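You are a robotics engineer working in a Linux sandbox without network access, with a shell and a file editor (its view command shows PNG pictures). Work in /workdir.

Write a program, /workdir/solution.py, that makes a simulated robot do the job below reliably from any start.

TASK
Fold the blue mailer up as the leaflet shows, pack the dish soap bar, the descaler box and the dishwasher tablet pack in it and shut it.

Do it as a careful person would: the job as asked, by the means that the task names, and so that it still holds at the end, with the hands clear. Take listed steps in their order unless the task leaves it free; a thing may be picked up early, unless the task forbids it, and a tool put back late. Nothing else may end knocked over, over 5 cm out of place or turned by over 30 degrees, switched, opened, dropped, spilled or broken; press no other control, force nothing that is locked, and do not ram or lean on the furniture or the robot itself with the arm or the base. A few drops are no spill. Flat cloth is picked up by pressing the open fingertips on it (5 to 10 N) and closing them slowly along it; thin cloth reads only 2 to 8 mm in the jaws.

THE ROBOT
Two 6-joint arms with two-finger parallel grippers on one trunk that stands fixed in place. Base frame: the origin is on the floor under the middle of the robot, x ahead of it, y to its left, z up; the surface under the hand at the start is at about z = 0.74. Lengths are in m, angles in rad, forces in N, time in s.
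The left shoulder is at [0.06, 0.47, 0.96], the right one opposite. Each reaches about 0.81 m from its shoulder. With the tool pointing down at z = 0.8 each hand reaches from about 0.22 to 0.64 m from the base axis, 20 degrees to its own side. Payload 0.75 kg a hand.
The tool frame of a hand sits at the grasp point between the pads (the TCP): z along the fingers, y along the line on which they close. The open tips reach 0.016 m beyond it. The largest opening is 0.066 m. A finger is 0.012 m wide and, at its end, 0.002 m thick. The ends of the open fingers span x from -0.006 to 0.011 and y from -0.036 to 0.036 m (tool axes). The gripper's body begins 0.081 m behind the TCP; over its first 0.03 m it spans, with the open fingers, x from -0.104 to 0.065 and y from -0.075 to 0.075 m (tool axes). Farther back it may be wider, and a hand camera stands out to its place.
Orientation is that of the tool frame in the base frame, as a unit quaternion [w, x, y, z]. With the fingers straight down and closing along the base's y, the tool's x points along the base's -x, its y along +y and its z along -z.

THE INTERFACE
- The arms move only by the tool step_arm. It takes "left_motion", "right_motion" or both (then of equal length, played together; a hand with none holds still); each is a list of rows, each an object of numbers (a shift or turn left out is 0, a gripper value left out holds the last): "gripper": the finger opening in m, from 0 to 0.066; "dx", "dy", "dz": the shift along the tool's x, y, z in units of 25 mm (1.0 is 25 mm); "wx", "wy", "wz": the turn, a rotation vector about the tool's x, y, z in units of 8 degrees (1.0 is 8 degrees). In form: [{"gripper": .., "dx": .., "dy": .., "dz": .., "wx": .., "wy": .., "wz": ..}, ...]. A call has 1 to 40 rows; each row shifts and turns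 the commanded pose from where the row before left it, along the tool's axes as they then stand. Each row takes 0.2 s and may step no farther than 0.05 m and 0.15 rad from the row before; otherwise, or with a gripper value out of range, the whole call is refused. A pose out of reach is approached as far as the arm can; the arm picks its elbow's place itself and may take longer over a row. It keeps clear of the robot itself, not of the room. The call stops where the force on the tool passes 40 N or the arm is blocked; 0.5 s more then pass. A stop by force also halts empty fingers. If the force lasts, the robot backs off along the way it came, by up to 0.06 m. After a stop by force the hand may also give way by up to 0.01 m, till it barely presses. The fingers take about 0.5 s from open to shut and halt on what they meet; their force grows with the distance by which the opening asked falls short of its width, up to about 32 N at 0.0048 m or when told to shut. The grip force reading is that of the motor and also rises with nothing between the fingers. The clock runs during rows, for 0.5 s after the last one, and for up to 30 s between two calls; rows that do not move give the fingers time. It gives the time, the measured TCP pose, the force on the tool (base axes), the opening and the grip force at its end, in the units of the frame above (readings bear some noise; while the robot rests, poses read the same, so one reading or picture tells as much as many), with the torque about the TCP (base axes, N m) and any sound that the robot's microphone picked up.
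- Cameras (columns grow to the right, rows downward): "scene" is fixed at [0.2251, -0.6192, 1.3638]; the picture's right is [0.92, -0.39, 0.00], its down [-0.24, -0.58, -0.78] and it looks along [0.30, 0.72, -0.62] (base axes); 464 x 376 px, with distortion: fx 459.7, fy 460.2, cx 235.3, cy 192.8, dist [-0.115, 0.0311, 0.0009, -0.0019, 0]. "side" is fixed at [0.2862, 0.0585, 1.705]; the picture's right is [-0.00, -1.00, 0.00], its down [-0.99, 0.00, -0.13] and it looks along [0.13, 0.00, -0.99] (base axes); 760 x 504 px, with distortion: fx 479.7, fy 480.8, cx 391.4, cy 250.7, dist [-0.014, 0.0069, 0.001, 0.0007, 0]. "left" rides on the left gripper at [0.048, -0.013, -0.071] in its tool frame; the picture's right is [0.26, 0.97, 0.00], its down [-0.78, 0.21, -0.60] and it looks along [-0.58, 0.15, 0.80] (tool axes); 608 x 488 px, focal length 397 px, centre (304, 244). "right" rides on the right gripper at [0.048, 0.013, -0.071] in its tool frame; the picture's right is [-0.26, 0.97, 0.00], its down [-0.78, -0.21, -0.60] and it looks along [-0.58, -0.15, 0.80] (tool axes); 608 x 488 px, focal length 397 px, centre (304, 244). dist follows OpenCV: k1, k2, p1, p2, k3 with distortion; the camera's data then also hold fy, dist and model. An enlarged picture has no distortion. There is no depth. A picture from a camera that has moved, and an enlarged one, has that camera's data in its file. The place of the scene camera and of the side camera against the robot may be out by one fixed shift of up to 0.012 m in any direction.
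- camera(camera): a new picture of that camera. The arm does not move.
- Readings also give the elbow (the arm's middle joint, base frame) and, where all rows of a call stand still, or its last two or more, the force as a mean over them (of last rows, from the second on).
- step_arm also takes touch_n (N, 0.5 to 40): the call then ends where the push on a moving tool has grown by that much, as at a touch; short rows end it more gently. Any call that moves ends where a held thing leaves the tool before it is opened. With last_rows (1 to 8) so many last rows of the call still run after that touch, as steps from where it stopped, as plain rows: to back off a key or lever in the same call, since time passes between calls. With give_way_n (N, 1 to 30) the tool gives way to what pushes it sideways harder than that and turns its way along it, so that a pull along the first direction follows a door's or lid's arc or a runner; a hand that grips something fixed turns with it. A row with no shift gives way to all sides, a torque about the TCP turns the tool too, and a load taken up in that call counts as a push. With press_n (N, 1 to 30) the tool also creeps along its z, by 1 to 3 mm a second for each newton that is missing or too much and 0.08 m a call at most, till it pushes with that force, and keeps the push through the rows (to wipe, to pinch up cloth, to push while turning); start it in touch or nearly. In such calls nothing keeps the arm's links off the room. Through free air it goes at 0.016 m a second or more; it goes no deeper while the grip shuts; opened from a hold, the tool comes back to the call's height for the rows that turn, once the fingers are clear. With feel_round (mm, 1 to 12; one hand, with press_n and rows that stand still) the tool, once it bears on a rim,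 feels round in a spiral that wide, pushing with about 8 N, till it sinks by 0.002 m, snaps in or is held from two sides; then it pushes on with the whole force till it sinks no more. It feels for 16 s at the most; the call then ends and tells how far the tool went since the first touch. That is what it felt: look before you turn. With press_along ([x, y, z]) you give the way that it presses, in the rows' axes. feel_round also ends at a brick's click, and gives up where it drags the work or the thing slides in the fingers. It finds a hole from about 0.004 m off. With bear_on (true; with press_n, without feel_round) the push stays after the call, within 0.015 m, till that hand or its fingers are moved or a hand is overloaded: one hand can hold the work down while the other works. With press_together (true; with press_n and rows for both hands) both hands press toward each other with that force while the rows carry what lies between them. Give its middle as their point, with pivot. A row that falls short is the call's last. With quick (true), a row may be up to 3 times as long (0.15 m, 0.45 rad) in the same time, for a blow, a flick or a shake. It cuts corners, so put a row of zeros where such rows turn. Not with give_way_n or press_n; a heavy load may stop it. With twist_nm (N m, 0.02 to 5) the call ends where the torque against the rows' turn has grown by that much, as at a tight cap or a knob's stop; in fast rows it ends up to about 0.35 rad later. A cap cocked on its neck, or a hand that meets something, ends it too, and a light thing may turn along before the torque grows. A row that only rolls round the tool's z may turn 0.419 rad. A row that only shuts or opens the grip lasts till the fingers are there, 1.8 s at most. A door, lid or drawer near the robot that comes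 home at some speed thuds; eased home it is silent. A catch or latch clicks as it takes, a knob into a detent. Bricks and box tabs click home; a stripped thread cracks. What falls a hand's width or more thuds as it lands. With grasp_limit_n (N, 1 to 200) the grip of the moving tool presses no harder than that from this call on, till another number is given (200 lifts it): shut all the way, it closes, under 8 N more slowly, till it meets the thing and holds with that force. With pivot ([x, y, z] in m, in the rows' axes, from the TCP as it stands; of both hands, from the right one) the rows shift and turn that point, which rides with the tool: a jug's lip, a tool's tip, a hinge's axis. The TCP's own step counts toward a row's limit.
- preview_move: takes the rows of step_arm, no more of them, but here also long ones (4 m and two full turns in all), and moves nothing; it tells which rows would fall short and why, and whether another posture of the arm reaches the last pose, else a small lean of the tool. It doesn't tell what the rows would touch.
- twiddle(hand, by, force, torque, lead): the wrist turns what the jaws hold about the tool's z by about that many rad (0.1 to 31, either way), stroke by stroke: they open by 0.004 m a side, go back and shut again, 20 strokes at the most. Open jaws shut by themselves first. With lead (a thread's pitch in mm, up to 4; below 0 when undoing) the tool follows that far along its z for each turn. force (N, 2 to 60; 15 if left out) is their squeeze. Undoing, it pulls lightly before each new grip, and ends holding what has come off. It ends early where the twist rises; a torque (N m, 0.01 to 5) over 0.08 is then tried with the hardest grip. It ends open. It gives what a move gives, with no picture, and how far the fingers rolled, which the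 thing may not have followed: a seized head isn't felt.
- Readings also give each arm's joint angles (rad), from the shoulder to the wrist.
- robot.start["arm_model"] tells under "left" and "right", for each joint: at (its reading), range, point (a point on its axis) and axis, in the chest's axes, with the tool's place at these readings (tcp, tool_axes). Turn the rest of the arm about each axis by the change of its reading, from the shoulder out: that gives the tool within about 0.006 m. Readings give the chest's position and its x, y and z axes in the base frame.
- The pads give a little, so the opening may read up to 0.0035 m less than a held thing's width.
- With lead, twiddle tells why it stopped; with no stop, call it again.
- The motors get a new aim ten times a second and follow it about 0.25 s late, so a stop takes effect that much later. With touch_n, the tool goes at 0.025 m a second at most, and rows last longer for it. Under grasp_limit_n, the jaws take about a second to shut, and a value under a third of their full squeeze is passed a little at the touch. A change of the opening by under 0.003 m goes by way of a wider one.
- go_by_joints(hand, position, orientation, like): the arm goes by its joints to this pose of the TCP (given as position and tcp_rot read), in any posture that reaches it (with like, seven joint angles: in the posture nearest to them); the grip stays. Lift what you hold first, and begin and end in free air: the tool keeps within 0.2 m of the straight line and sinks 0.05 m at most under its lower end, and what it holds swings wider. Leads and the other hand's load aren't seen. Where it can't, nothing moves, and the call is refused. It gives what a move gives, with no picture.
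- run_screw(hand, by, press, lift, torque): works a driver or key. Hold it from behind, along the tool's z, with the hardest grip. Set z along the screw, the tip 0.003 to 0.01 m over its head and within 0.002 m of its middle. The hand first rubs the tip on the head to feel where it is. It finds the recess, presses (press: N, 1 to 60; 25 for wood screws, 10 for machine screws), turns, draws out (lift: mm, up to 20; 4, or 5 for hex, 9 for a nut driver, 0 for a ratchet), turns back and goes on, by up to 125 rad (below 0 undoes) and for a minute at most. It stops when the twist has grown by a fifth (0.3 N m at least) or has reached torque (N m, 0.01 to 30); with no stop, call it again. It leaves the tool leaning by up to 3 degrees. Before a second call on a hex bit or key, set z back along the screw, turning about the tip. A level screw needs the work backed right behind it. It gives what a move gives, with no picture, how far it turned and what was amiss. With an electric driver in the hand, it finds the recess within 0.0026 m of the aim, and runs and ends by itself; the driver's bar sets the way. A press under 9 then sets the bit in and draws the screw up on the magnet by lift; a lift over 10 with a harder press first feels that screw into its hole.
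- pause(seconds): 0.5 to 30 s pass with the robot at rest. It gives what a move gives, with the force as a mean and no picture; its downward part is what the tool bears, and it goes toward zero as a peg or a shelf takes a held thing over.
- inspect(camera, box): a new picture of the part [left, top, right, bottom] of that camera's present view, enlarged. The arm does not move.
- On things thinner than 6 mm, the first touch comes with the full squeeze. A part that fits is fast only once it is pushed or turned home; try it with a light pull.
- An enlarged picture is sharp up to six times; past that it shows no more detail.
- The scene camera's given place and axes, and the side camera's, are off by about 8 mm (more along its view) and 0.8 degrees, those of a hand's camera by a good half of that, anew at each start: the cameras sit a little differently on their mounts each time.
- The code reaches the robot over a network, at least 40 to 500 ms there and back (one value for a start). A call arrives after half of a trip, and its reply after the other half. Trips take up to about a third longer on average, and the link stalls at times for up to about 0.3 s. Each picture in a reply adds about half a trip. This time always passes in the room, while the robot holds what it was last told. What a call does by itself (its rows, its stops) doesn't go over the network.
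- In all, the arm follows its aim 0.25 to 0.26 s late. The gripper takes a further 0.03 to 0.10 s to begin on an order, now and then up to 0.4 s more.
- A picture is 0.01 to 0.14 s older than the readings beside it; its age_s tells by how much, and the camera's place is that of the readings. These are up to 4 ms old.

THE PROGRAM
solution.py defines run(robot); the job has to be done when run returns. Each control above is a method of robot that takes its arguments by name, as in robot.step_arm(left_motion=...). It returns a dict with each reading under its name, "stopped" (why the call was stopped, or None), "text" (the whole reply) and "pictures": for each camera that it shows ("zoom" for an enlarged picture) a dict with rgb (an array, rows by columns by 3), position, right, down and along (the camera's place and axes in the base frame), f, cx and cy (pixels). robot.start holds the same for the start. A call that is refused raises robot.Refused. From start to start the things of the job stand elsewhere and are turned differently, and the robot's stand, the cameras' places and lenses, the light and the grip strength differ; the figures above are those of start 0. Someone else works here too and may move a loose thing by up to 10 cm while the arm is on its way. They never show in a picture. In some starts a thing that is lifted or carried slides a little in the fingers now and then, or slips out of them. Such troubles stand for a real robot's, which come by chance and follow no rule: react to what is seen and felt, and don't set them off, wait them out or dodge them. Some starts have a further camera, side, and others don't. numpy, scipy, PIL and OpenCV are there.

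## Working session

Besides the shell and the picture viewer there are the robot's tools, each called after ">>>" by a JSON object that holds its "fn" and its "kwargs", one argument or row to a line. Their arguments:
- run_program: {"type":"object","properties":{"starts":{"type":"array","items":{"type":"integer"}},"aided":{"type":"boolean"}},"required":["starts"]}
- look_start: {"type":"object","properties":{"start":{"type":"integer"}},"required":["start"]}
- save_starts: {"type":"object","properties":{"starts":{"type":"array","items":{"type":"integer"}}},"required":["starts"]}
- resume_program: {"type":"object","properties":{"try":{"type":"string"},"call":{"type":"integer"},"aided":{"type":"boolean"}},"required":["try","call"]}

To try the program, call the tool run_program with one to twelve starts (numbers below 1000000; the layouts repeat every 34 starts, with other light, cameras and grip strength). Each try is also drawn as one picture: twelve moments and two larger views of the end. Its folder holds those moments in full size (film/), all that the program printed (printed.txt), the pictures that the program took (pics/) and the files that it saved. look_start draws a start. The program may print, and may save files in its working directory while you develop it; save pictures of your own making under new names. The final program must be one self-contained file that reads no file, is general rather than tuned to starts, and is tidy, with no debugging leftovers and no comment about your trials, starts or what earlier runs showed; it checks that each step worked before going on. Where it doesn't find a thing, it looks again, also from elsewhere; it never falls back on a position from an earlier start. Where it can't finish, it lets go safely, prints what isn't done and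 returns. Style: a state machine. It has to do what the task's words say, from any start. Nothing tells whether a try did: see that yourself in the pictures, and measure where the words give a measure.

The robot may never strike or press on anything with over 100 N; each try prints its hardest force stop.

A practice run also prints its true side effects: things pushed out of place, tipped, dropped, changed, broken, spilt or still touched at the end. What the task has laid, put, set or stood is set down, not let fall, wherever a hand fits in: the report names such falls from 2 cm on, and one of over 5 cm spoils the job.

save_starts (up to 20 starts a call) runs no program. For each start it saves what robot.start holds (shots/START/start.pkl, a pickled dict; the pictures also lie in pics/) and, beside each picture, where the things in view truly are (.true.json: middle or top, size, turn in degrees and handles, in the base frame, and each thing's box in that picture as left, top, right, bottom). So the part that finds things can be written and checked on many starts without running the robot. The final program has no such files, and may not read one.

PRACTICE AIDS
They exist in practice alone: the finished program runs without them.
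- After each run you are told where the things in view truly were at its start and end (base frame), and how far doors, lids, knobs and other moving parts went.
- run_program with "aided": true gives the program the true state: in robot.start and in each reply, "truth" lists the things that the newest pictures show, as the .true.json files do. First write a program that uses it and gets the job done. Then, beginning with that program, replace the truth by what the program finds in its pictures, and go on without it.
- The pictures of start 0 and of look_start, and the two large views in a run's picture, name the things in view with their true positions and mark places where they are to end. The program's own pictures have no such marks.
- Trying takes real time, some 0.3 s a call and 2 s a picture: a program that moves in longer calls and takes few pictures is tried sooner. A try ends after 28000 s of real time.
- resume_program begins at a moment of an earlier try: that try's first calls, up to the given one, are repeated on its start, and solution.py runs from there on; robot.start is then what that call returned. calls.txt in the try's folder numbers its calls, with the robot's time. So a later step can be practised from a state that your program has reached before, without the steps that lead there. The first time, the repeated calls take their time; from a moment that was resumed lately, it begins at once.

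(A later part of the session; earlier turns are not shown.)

```bash
cd /workdir; cat dev/harness.py | head -120; cat tools/lg.py; cat tools/fl.py; ls runs/069_start6
```

```text
# ================================================================ DEV HARNESS
import pickle as _pk, time as _time, traceback as _tb, zlib as _zl, sys as _sys
np.set_printoptions(precision=1, suppress=True, linewidth=200)
LOG = []; MARKS = []; JOB = []
def fmt(v): return " ".join("%.0f" % u for u in v)
class Proxy:
    def __init__(s, robot, n=0):
        s._r = robot; s.n = n; s.start = robot.start; s.Refused = robot.Refused; s.last = robot.start; s.t = 0; s.truth = robot.start.get("truth")
    def __getattr__(s, k):
        f = getattr(s._r, k)
        def g(*a, **kw):
            if k == "inspect" or k == "camera": s.cam = kw["camera"]
            s.n += 1; r = f(*a, **kw); s.last = r; s.t = r.get("time", s.t)
            if r.get("truth"): s.truth = r["truth"]
            if r.get("stopped"): print("   STOP", s.n, where(), r["stopped"])
            if r.get("heard"): print("   heard", s.n, where(), r["heard"])
            return r
        return g
def where():
    return "/".join("%s:%d" % (f.name, f.lineno) for f in _tb.extract_stack()[:-2] if f.name in vars(Job) and f.name not in ("run", "go", "travel"))
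_view_init = View.__init__
def _init(s, picture, source, joints=None):
    _view_init(s, picture, source, joints)
    if JOB:
        j = JOB[0]; p = j.body.robot
        s.entry = dict(kind="view", call=p.n, source=source, joints=joints, meta={k: v for k, v in picture.items() if k != "rgb"}, where=where(), truth=p.last.get("truth"))
        LOG.append(s.entry)
View.__init__ = _init
for _name in ("hand_view", "fixed_view"):
    def _wrap(f):
        def g(*a, **k):
            v = f(*a, **k); v.entry["pose"] = v.pose; return v
        return g
    setattr(Body, _name, _wrap(getattr(Body, _name)))
CLASSES = {c.__name__: c for c in globals().copy().values() if isinstance(c, type) and c.__module__ == Arm.__module__}
def pack_state(o):
    if isinstance(o, Proxy): return None
    if isinstance(o, View): return ("@", "View", {k: v for k, v in vars(o).items() if k in ("source", "joints", "pose", "given_pose", "focal", "centre", "size")})
    if type(o).__name__ in CLASSES and not isinstance(o, tuple): return ("@", type(o).__name__, pack_state(vars(o)))
    if type(o) is dict: return {k: pack_state(v) for k, v in o.items()}
    if type(o) is list: return [pack_state(v) for v in o]
    return o
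def unpack_state(o):
    if type(o) is tuple and len(o) == 3 and isinstance(o[0], str) and o[0] == "@":
        x = object.__new__(CLASSES[o[1]]); x.__dict__.update(unpack_state(o[2])); return x
    if type(o) is dict: return {k: unpack_state(v) for k, v in o.items()}
    if type(o) is list: return [unpack_state(v) for v in o]
    return o
_step = Job.step
def _logged_step(s, state):
    MARKS.append((state, s.body.robot.n, _zl.compress(_pk.dumps(pack_state(s)))))
    print("%s #%d" % (state.replace(" the",""), s.body.robot.n), end=" ")
    if state in STOP_AT: raise KeyboardInterrupt
    return _step(s, state)
Job.step = _logged_step
STOP_AT = ()
MOVES = []
_take = Body.take
def _logged_take(b, r):
    _take(b, r); j = JOB[0] if JOB else None
    if j is not None:
        F = j.mailer.frame if j.mailer else np.eye(4); out = []
        for arm in b.arms.values():
            tip = lambda T: apply(inverse(F) @ T, FINGERTIP); e = difference(arm.aim, arm.pose)
            out.append("%s %s e %s r%.1f F %s g%.0f" % (arm.name[0].upper(), fmt(tip(arm.pose)), fmt(tip(arm.pose) - tip(arm.aim)), np.degrees(np.linalg.norm(e[3:])), fmt(r[arm.name + "_force"]), arm.opening))
        odd = [l for l in str(r.get("text")).split("\n") if any(k in l for k in ("short", "reach", "stopped", "longer"))]
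        MOVES.append("%d %.0fs %s | %s | %s" % (b.robot.n, b.robot.t, where().split("/")[-1], " | ".join(out), " ".join(odd)[:200]))
    return r
Body.take = _logged_take
def run(robot):
    proxy = Proxy(robot)
    if RESUME:
        state, proxy.n, blob = RESUME; job = unpack_state(_pk.loads(_zl.decompress(blob))); job.body.robot = proxy; job.body.take(robot.start); job.state = state
    else:
        _pk.dump({k: v for k, v in robot.start.items() if k != "pictures"} | {"pictures": {n: {k: v for k, v in p.items() if k != "rgb"} for n, p in robot.start["pictures"].items()}}, open("start.pkl", "wb"))
        job = Job(proxy)
    JOB.append(job)
    try: job.run()
    except KeyboardInterrupt: pass
    except Exception: print(_tb.format_exc()[-1500:])
    finally:
        open("moves.txt", "w").write("\n".join(MOVES)); _pk.dump(LOG, open("log.pkl", "wb")); _pk.dump(MARKS, open("marks.pkl", "wb")); print("calls", proxy.n, "time", proxy.t)
import sys; sys.path.insert(0,'/workdir/tools')
from fl import *
d=rundir(int(sys.argv[1]),sys.argv[2])[0]; a,b=(int(sys.argv[3]),int(sys.argv[4])) if len(sys.argv)>3 else (0,9999)
L=load_log(d); fs=[]
for e in L:
    if e['kind']=='view' and a<=e['call']<=b: fs.append(e['file']); 
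    if e['kind']=='track' and a<=e['calls'][-1]<=b:
        M,A,t=e['true']; print(e['calls'],e['where'],'exp',place_of(e['frame']).round(0),'true',None if M is None else place_of(M).round(0),t,{k:round(v) for k,v in A.items() if abs(v)>2})
if len(sys.argv)>5: mont(fs,'/workdir/tmp/a.png',int(sys.argv[5]),(int(sys.argv[6]),int(int(sys.argv[6])*.8)))
import sys,pickle,glob,json,os,time
sys.path.insert(0,'/workdir/tools'); from mont import mont
exec(compile(''.join(open(f).read() for f in sorted(glob.glob('/workdir/dev/final/*.py'))),'/workdir/tmp/all.py','exec'))
open('/workdir/tmp/all.py','w').write(''.join(open(f).read() for f in sorted(glob.glob('/workdir/dev/final/*.py'))))
np.set_printoptions(precision=1,suppress=True,linewidth=200)
TP=pickle.load(open('/workdir/tmp/true_pose.pkl','rb'))
def true_M(s): y,c=TP[s%34]; return on_table(c[0],c[1],np.degrees(y))
def start(s): return pickle.load(open(f'/workdir/shots/{s}/start.pkl','rb'))
def truth(s):
    T={}
    for f in glob.glob(f'/workdir/shots/{s}/pics/*.true.json'):
        for t in json.load(open(f))['things']: T[t['name']]=t
    return T
SAVED=list(range(34))+list(range(1020,1040))
def rundir(n,s=None): return sorted(glob.glob(f'/workdir/runs/{n:03d}_start{"*" if s is None else s}'))
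def overlay(view,rgb,m,col=(0,255,255),reach=3):
    im=rgb[:,:,::-1].copy()
    P=m.poses()
    for T,o in zip(P,OUTLINES):
        p=np.vstack([np.linspace(a,b,12) for a,b in zip(o,np.roll(o,-1,0))]); sg=np.sign((view.eye-T[:3,3])@T[:3,2]); Q=apply(T,np.c_[p,np.full(len(p),sg*1.4)]); uv,d=view.project(Q)
        vis=(m.first_hit(view.eye,Q-view.eye)>1-4/d)&(d>15)
        for i in range(len(uv)-1):
            if vis[i] and vis[i+1]: cv2.line(im,tuple(np.int32(uv[i]*8)),tuple(np.int32(uv[i+1]*8)),col,1,cv2.LINE_AA,3)
    if reach:
        p,_,a,ms=match_edges(view,m,reach)
        for u in view.project(p+a*ms[:,None])[0]: cv2.circle(im,tuple(np.int32(u*8)),12,(0,0,255),-1,cv2.LINE_AA,3)
    return im
def load_log(d):
    L=pickle.load(open(d+'/log.pkl','rb')); V=[e for e in L if e['kind']=='view']
    F=sorted((f for f in glob.glob(d+'/pics/*.png') if not os.path.basename(f).startswith('000')),key=lambda f:int(os.path.basename(f).split('_')[0]))
    for e,f in zip(V[::-1],F[::-1]): e['file']=f
    return L
def load_start(d):
    st=pickle.load(open(d+'/start.pkl','rb'))
    for n,p in st['pictures'].items(): p['rgb']=cv2.imread(f'{d}/pics/000_{n}.png')[:,:,::-1]
    return st
def rgb_of(d,e): return cv2.imread(e['file'])[:,:,::-1]
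def view_of(d,e):
    v=View({**e['meta'],'rgb':rgb_of(d,e)},e['source'],e['joints']); v.pose=e.get('pose',v.pose); return v
def load_job(d,call=None):
    import zlib
    M=pickle.load(open(d+'/marks.pkl','rb')); m=M[-1] if call is None else [m for m in M if m[1]==call or m[0]==call][-1]
    def un(o):
        if type(o) is tuple and len(o)==3 and isinstance(o[0],str) and o[0]=='@':
            x=object.__new__(globals()[o[1]]); x.__dict__.update(un(o[2])); return x
        if type(o) is dict: return {k:un(v) for k,v in o.items()}
        if type(o) is list: return [un(v) for v in o]
        return o
    return un(pickle.loads(zlib.decompress(m[2])))
calls.txt
film
film.png
log.pkl
marks.pkl
moves.txt
pics
printed.txt
solution.py
start.pkl
```

```bash
cd /workdir; d=runs/069_start6; grep -n -i "get_under_ear\|stop" $d/moves.txt | cut -c1-220 | head -50
```

```text
113:168 329s get_under_ear:1497 | L -80 27 37 e -6 2 -3 r0.7 F 0 -0 1 g30 | R 27 -335 259 e 2 -0 5 r1.0 F 1 1 -1 g66 | 
114:169 330s get_under_ear:1497 | L -81 26 9 e -7 1 -3 r0.8 F -2 1 3 g30 | R 27 -335 259 e 2 -0 5 r1.1 F 1 1 -1 g66 | 
115:170 331s get_under_ear:1497 | L -73 27 11 e 1 2 -1 r0.3 F -1 -0 -2 g30 | R 27 -335 259 e 2 -0 5 r1.1 F 0 1 -0 g66 | 
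116:171 333s get_under_ear:1497 | L -72 26 6 e 2 1 0 r0.1 F -1 3 3 g30 | R 28 -335 259 e 3 -0 6 r1.1 F 1 0 0 g66 | 
117:172 334s get_under_ear:1497 | L -72 25 5 e 2 0 -0 r1.8 F -1 -2 23 g30 | R 28 -335 260 e 3 -0 6 r1.1 F 0 -1 -1 g66 | 
118:173 339s get_under_ear:1498 | L -72 25 5 e 2 0 0 r2.0 F -0 -0 20 g30 | R -76 -118 71 e -4 1 -1 r0.7 F 0 -0 1 g66 | 
119:174 341s get_under_ear:1499 | L -72 25 5 e 2 0 0 r2.0 F -1 -2 21 g30 | R -73 -115 35 e -1 -2 -1 r0.4 F -1 -1 2 g66 | 
120:175 342s get_under_ear:1500 | L -72 25 5 e 2 0 0 r2.0 F -1 -2 20 g30 | R -73 -113 34 e -1 -0 -1 r0.2 F -0 -0 0 g66 | 
121:176 343s get_under_ear:1500 | L -72 25 5 e 2 0 -0 r2.0 F -2 -1 22 g30 | R -72 -112 36 e 0 1 -0 r0.3 F -1 -0 -1 g66 | 
122:177 344s get_under_ear:1507 | L -72 25 5 e 2 0 -0 r2.1 F -1 -1 22 g30 | R -71 -107 30 e 1 -0 1 r0.4 F -3 -8 10 g66 | 
123:178 345s get_under_ear:1508 | L -72 25 5 e 2 0 -0 r2.1 F 0 -1 21 g30 | R -71 -107 30 e 1 -0 1 r0.3 F -3 -10 15 g65 | 
124:179 347s get_under_ear:1509 | L -72 25 5 e 2 0 0 r2.2 F 0 2 5 g30 | R -71 -103 30 e 1 0 1 r0.6 F 0 0 -1 g66 | stopped in row 2 (right hand): the force on the tool passed its limit at 40 N (the readings are from after
132:192 363s get_under_ear:1497 | L -74 25 39 e 0 -0 -1 r0.5 F -1 3 1 g30 | R -72 -119 161 e -1 5 4 r0.6 F 0 1 -2 g66 | 
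133:193 364s get_under_ear:1497 | L -73 24 39 e 1 -1 -1 r0.3 F -1 3 2 g30 | R -72 -119 161 e -1 5 4 r0.6 F 1 0 -1 g66 | 
134:194 365s get_under_ear:1497 | L -74 24 13 e -0 -1 1 r0.2 F -1 1 2 g30 | R -71 -119 162 e -1 5 5 r0.7 F 1 0 -2 g66 | 
135:195 366s get_under_ear:1497 | L -73 26 11 e 1 1 -1 r0.2 F 0 0 0 g30 | R -71 -118 162 e -1 5 5 r0.7 F 0 -0 -1 g66 | 
136:196 368s get_under_ear:1497 | L -75 28 6 e -1 3 0 r0.5 F -2 2 3 g30 | R -71 -118 162 e -1 5 5 r0.7 F 2 1 -1 g66 | 
137:197 369s get_under_ear:1497 | L -74 27 5 e 0 2 -0 r1.3 F -2 -2 23 g30 | R -71 -118 162 e -1 5 5 r0.7 F 1 1 -2 g66 | 
138:198 372s get_under_ear:1498 | L -74 27 5 e 0 2 -0 r1.4 F -2 -1 22 g30 | R -74 -121 70 e -2 -2 -3 r0.7 F 1 0 0 g66 | 
139:199 374s get_under_ear:1499 | L -74 27 5 e 0 2 -0 r1.4 F -1 -1 22 g30 | R -74 -114 35 e -2 -1 -1 r0.5 F -1 -2 2 g66 | 
140:200 375s get_under_ear:1500 | L -74 27 5 e 0 2 -0 r1.4 F -2 -1 26 g30 | R -74 -113 35 e -2 0 -1 r0.2 F -1 -1 3 g66 | 
141:201 376s get_under_ear:1500 | L -74 27 5 e 0 2 -0 r1.4 F -1 1 25 g30 | R -73 -112 36 e -1 1 0 r0.4 F -1 0 -1 g66 | 
142:202 377s get_under_ear:1507 | L -74 27 5 e 0 2 -0 r1.4 F -1 -1 22 g30 | R -72 -107 30 e 0 -0 1 r0.1 F -2 -5 6 g65 | 
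143:203 378s get_under_ear:1508 | L -74 27 5 e 0 2 -0 r1.4 F -1 -1 23 g30 | R -72 -107 29 e 0 -0 1 r0.2 F -2 -9 12 g65 | 
144:204 380s get_under_ear:1509 | L -74 27 5 e -0 2 -0 r1.5 F -1 0 23 g30 | R -72 -103 30 e 0 0 1 r0.7 F 0 -13 9 g66 | 
145:205 381s get_under_ear:1513 | L -74 27 5 e -0 2 -0 r1.5 F -1 -0 23 g30 | R -72 -96 52 e -0 -2 -2 r0.5 F -1 -8 -0 g66 | 
146:206 383s get_under_ear:1514 | L -74 27 5 e -0 2 -0 r1.7 F -1 0 25 g30 | R -74 -112 32 e -2 1 -1 r0.6 F -1 -2 2 g66 | 
147:207 385s get_under_ear:1503 | L -74 27 5 e -0 2 -0 r1.7 F -1 -0 24 g30 | R -73 -93 31 e -1 1 1 r0.1 F -0 -2 1 g66 | 
```

```bash
cd /workdir; for s in 0 6 12 21 22; do echo == $s; grep -E "get_under_ear:(1507|1508|1509|1513|1503)" runs/069_start$s/moves.txt | sed -E 's/\| L[^|]*\|/|/' | cut -c1-120; done; grep -h "stopped" runs/069_start*/calls.txt | cut -c1-400 | head
```

```text
== 0
166 281s get_under_ear:1507 | R -72 -108 30 e 0 -1 1 r0.4 F -3 -6 8 g66 | 
167 282s get_under_ear:1508 | R -72 -108 29 e 0 -1 1 r0.5 F -3 -8 13 g65 | 
168 283s get_under_ear:1509 | R -71 -102 30 e 1 1 1 r0.6 F -1 -18 13 g66 | 
169 284s get_under_ear:1513 | R -71 -95 53 e 1 -1 -1 r0.5 F -1 -8 1 g66 | 
171 287s get_under_ear:1503 | R -74 -92 31 e -2 2 0 r0.3 F -2 -2 2 g66 | 
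202 328s get_under_ear:1507 | R 74 -108 30 e 2 -1 1 r0.4 F -4 -4 5 g66 | 
203 329s get_under_ear:1508 | R 73 -108 30 e 1 -1 1 r1.0 F -4 -3 9 g65 | 
204 330s get_under_ear:1509 | R 74 -103 30 e 2 0 1 r0.6 F -0 -14 5 g66 | 
205 331s get_under_ear:1513 | R 73 -94 54 e 1 -1 0 r0.2 F -0 -7 1 g66 | 
207 334s get_under_ear:1503 | R 70 -89 31 e -2 5 0 r0.6 F -2 -1 2 g66 | 
== 6
177 344s get_under_ear:1507 | R -71 -107 30 e 1 -0 1 r0.4 F -3 -8 10 g66 | 
178 345s get_under_ear:1508 | R -71 -107 30 e 1 -0 1 r0.3 F -3 -10 15 g65 | 
179 347s get_under_ear:1509 | R -71 -103 30 e 1 0 1 r0.6 F 0 0 -1 g66 | stopped in row 2 (right hand): the force on the 
202 377s get_under_ear:1507 | R -72 -107 30 e 0 -0 1 r0.1 F -2 -5 6 g65 | 
203 378s get_under_ear:1508 | R -72 -107 29 e 0 -0 1 r0.2 F -2 -9 12 g65 | 
204 380s get_under_ear:1509 | R -72 -103 30 e 0 0 1 r0.7 F 0 -13 9 g66 | 
205 381s get_under_ear:1513 | R -72 -96 52 e -0 -2 -2 r0.5 F -1 -8 -0 g66 | 
207 385s get_under_ear:1503 | R -73 -93 31 e -1 1 1 r0.1 F -0 -2 1 g66 | 
== 12
152 296s get_under_ear:1507 | R -72 -107 29 e 0 0 0 r0.2 F -1 -3 5 g66 | 
153 297s get_under_ear:1508 | R -71 -106 29 e 1 1 -0 r0.4 F -1 -4 10 g65 | 
154 299s get_under_ear:1509 | R -71 -101 29 e 1 2 1 r0.6 F 1 -2 1 g66 | stopped in row 2 (right hand): the force on the 
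177 329s get_under_ear:1507 | R -71 -107 29 e 1 -0 0 r0.4 F -2 -2 2 g66 | 
178 330s get_under_ear:1508 | R -71 -107 29 e 1 0 0 r0.1 F -1 -5 8 g66 | 
179 331s get_under_ear:1509 | R -73 -100 29 e -1 3 0 r0.5 F -2 -10 6 g66 | 
180 333s get_under_ear:1513 | R -72 -91 54 e -0 0 1 r0.2 F 0 -6 -1 g66 | 
182 337s get_under_ear:1503 | R -73 -92 31 e -1 2 1 r0.4 F -1 -2 2 g66 | 
215 389s get_under_ear:1507 | R 73 -109 29 e 1 -2 0 r0.3 F -4 -2 4 g66 | 
216 390s get_under_ear:1508 | R 73 -108 28 e 1 -1 -0 r0.8 F -3 -2 8 g65 | 
217 391s get_under_ear:1509 | R 72 -100 29 e 0 3 1 r0.4 F -0 -15 6 g66 | 
218 393s get_under_ear:1513 | R 72 -90 55 e 0 1 1 r0.4 F 3 -3 -1 g66 | 
220 397s get_under_ear:1503 | R 69 -89 31 e -3 5 0 r0.4 F -1 -1 2 g66 | 
== 21
165 274s get_under_ear:1507 | R -72 -108 30 e -0 -1 1 r0.3 F -4 -5 6 g66 | 
166 275s get_under_ear:1508 | R -72 -108 29 e -0 -1 1 r0.3 F -4 -8 12 g65 | 
167 276s get_under_ear:1509 | R -71 -103 30 e 1 0 1 r0.7 F -1 -15 10 g66 | 
168 278s get_under_ear:1513 | R -71 -96 51 e 1 -2 -3 r0.7 F 1 -7 -0 g66 | 
170 281s get_under_ear:1503 | R -75 -94 31 e -3 0 1 r0.2 F -2 -2 2 g66 | 
201 323s get_under_ear:1507 | R 74 -108 30 e 2 -1 1 r0.2 F -4 -4 4 g66 | 
202 323s get_under_ear:1508 | R 74 -108 30 e 2 -1 1 r0.3 F -3 -4 8 g65 | 
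203 324s get_under_ear:1509 | R 75 -105 30 e 3 -2 1 r0.8 F -2 -15 6 g66 | 
204 326s get_under_ear:1513 | R 74 -97 53 e 2 -1 -1 r0.6 F 1 -6 -1 g66 | 
206 329s get_under_ear:1503 | R 68 -90 32 e -4 4 2 r0.2 F -3 -1 2 g66 | 
== 22
154 253s get_under_ear:1507 | R -72 -108 29 e 0 -1 0 r0.4 F -2 -4 5 g66 | 
155 254s get_under_ear:1508 | R -72 -108 29 e 0 -1 0 r0.5 F -1 -6 8 g66 | 
156 254s get_under_ear:1509 | R -72 -102 29 e -0 1 1 r0.5 F -1 -12 7 g66 | 
157 256s get_under_ear:1513 | R -72 -95 50 e 0 -3 -4 r0.8 F -1 -10 -0 g66 | 
159 259s get_under_ear:1503 | R -74 -91 30 e -2 3 -1 r0.3 F -0 -2 2 g66 | 
192 301s get_under_ear:1507 | R 73 -108 29 e 1 -1 1 r0.1 F -3 -4 5 g66 | 
193 302s get_under_ear:1508 | R 73 -108 29 e 1 -1 0 r0.3 F -2 -1 7 g65 | 
194 303s get_under_ear:1509 | R 73 -103 29 e 1 0 1 r0.7 F -2 -18 8 g66 | 
195 304s get_under_ear:1513 | R 72 -95 54 e 0 -1 -0 r0.5 F 1 -7 1 g66 | 
197 308s get_under_ear:1503 | R 68 -91 31 e -4 3 1 r0.3 F -4 -2 2 g66 | 
```

```bash
cd /workdir; for s in 0 6 12 21 22; do echo == $s; cat runs/069_start$s/probe.txt | cut -c1-150; done
```

```text
== 0
252 overbend:1546 | r tip 4 -32 39 err -6 3 -2 rot -0.2 -0.3 1.5 F 2 -1 1 | -9 -1 -3 t0 ba136
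255 overbend:1547 | r tip -15 -31 29 err -19 4 -6 rot -1.7 -0.2 4.1 F 4 -2 4 | -33 -5 -12 t0 ba137
259 overbend:1549 | r tip 13 -35 41 err 1 0 -2 rot -0.3 0.2 0.0 F 2 0 2 | -34 -5 -12 t0 ba108
267 overbend:1546 | r tip 4 -33 41 err -6 2 0 rot 0.0 -0.3 1.3 F 2 -3 0 | -7 -2 -3 t0 ba136
270 overbend:1547 | r tip -17 -35 25 err -15 -0 -1 rot -0.8 1.2 1.7 F 5 -10 25 | -30 -5 -12 t0 ba145
274 overbend:1549 | r tip 3 -35 33 err -1 -0 -2 rot -0.3 0.1 0.1 F 2 2 -2 | -32 -4 -12 t0 ba114
352 overbend:1546 | r tip 9 16 38 err 18 -6 -3 rot -1.2 -0.1 -0.4 F 0 1 1 | 0 -0 -0 t0 ba66 fr35
355 overbend:1547 | r tip 24 0 5 err 22 -22 -23 rot -2.3 3.2 -3.6 F -2 0 9 | 0 -0 -0 t0 ba66 fr35
359 overbend:1549 | r tip -1 18 35 err 4 -4 -2 rot -1.2 0.6 0.2 F -0 2 -1 | 0 -0 -0 t0 ba66 fr35
== 6
== 12
291 overbend:1546 | r tip 2 -34 41 err -8 1 -0 rot -0.4 -0.3 1.4 F 2 -1 0 | -9 -3 -4 t0 ba136
294 overbend:1547 | r tip -13 -33 34 err -17 2 -2 rot -0.6 0.1 3.0 F 4 -4 7 | -23 -4 -9 t0 ba141
298 overbend:1549 | r tip 11 -37 41 err -2 -2 -2 rot -0.6 0.1 0.3 F -0 1 1 | -24 -4 -9 t0 ba115
306 overbend:1546 | r tip 7 -36 42 err -3 -1 1 rot 0.0 -0.3 0.7 F 4 -2 2 | -1 -0 -1 t0 ba140
309 overbend:1547 | r tip -12 -35 30 err -10 -0 4 rot -0.1 0.7 0.6 F 10 -5 24 | -14 -3 -5 t0 ba150 li-4
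313 overbend:1549 | r tip 5 -38 35 err 1 -3 -0 rot -0.3 -0.0 -0.1 F 3 2 -2 | -21 -4 -8 t0 ba125 li-5
371 overbend:1546 | r tip -8 21 40 err 0 -1 -1 rot -0.4 0.5 1.0 F -4 -2 4 | 0 -0 -0 t0 ba88 fr137 li-36
374 overbend:1547 | r tip -1 21 32 err -3 -1 3 rot 0.9 2.3 -0.2 F -10 -6 24 | 0 -0 -0 t0 ba88 fr149 li-36
378 overbend:1549 | r tip -6 20 36 err -1 -2 -1 rot -0.6 1.1 1.0 F -0 0 -2 | 0 -0 -0 t0 ba88 fr140 li-36
== 21
251 overbend:1546 | r tip 5 -32 41 err -5 3 -1 rot -0.2 -0.5 1.7 F 3 -1 0 | -8 -2 -3 t0 ba136
254 overbend:1547 | r tip -12 -30 32 err -17 5 -4 rot -1.1 -0.4 3.8 F 3 -4 8 | -27 -4 -10 t0 ba139 fr47
258 overbend:1549 | r tip 14 -35 41 err 1 0 -2 rot -0.2 -0.2 0.4 F 1 0 2 | -28 -4 -11 t0 ba112
266 overbend:1546 | r tip 6 -33 43 err -4 2 2 rot 0.0 -0.4 0.7 F 2 -1 1 | -3 -1 -1 t0 ba138
269 overbend:1547 | r tip -12 -36 27 err -10 -1 1 rot -0.3 0.7 1.1 F 6 -9 25 | -25 -4 -9 t0 ba147
273 overbend:1549 | r tip 6 -35 33 err 2 0 -1 rot -0.0 -0.1 0.3 F 1 2 -1 | -28 -5 -10 t0 ba117
353 overbend:1546 | r tip -10 22 42 err -1 0 1 rot -0.2 -0.2 0.1 F -3 1 4 | 1 0 -0 t0 ba64 fr136 li32
356 overbend:1547 | r tip -2 22 32 err -3 0 4 rot 0.8 1.4 -1.4 F -14 -9 27 | 1 0 -0 t0 ba64 fr147 li32
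360 overbend:1549 | r tip -6 22 37 err -1 0 -0 rot 0.0 0.4 -0.1 F -1 2 -1 | 1 0 -0 t0 ba64 fr140 li32
== 22
242 overbend:1546 | r tip 8 -33 44 err -2 2 3 rot 0.1 -0.4 0.7 F 3 -1 2 | 1 0 0 t0 ba137
245 overbend:1547 | r tip -14 -31 33 err -19 4 -2 rot -0.9 0.1 3.3 F 3 -3 8 | -23 -4 -8 t0 ba142 fr46
249 overbend:1549 | r tip 13 -35 41 err 0 -0 -2 rot -0.3 -0.1 -0.1 F 0 1 1 | -24 -4 -9 t0 ba116
257 overbend:1546 | r tip 7 -34 41 err -3 1 0 rot 0.1 -0.2 0.8 F 3 -2 3 | -1 -0 -0 t0 ba139
260 overbend:1547 | r tip -14 -34 28 err -12 1 2 rot -0.5 1.1 1.1 F 6 -9 26 | -20 -4 -7 t0 ba148 fr46
264 overbend:1549 | r tip 6 -35 33 err 2 -0 -2 rot -0.2 -0.2 0.1 F 3 2 -1 | -24 -5 -9 t0 ba120
322 overbend:1546 | r tip 11 18 38 err 20 -4 -3 rot -1.3 -0.2 -0.5 F -0 1 1 | 0 0 -0 t0 ba88 fr35
325 overbend:1547 | r tip 28 2 4 err 26 -20 -25 rot -2.9 3.2 -3.4 F -3 1 10 | 0 0 -0 t0 ba88 fr35
329 overbend:1549 | r tip -1 21 36 err 4 -1 -1 rot -0.9 0.4 0.5 F 0 1 -1 | 0 0 -0 t0 ba88 fr35
387 overbend:1546 | r tip 10 14 38 err 19 -8 -3 rot -1.3 0.0 -0.4 F -1 0 0 | 0 0 -0 t0 ba85 fr28 li-39
390 overbend:1547 | r tip 24 -3 4 err 23 -25 -24 rot -2.4 3.2 -3.8 F -2 -3 7 | 0 0 -0 t0 ba85 fr28 li-39
394 overbend:1549 | r tip -0 18 35 err 5 -4 -2 rot -1.5 0.3 0.1 F -0 -0 -1 | 0 0 -0 t0 ba85 fr28 li-39cat: runs/069_start6/probe.txt: No such file or directory
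```

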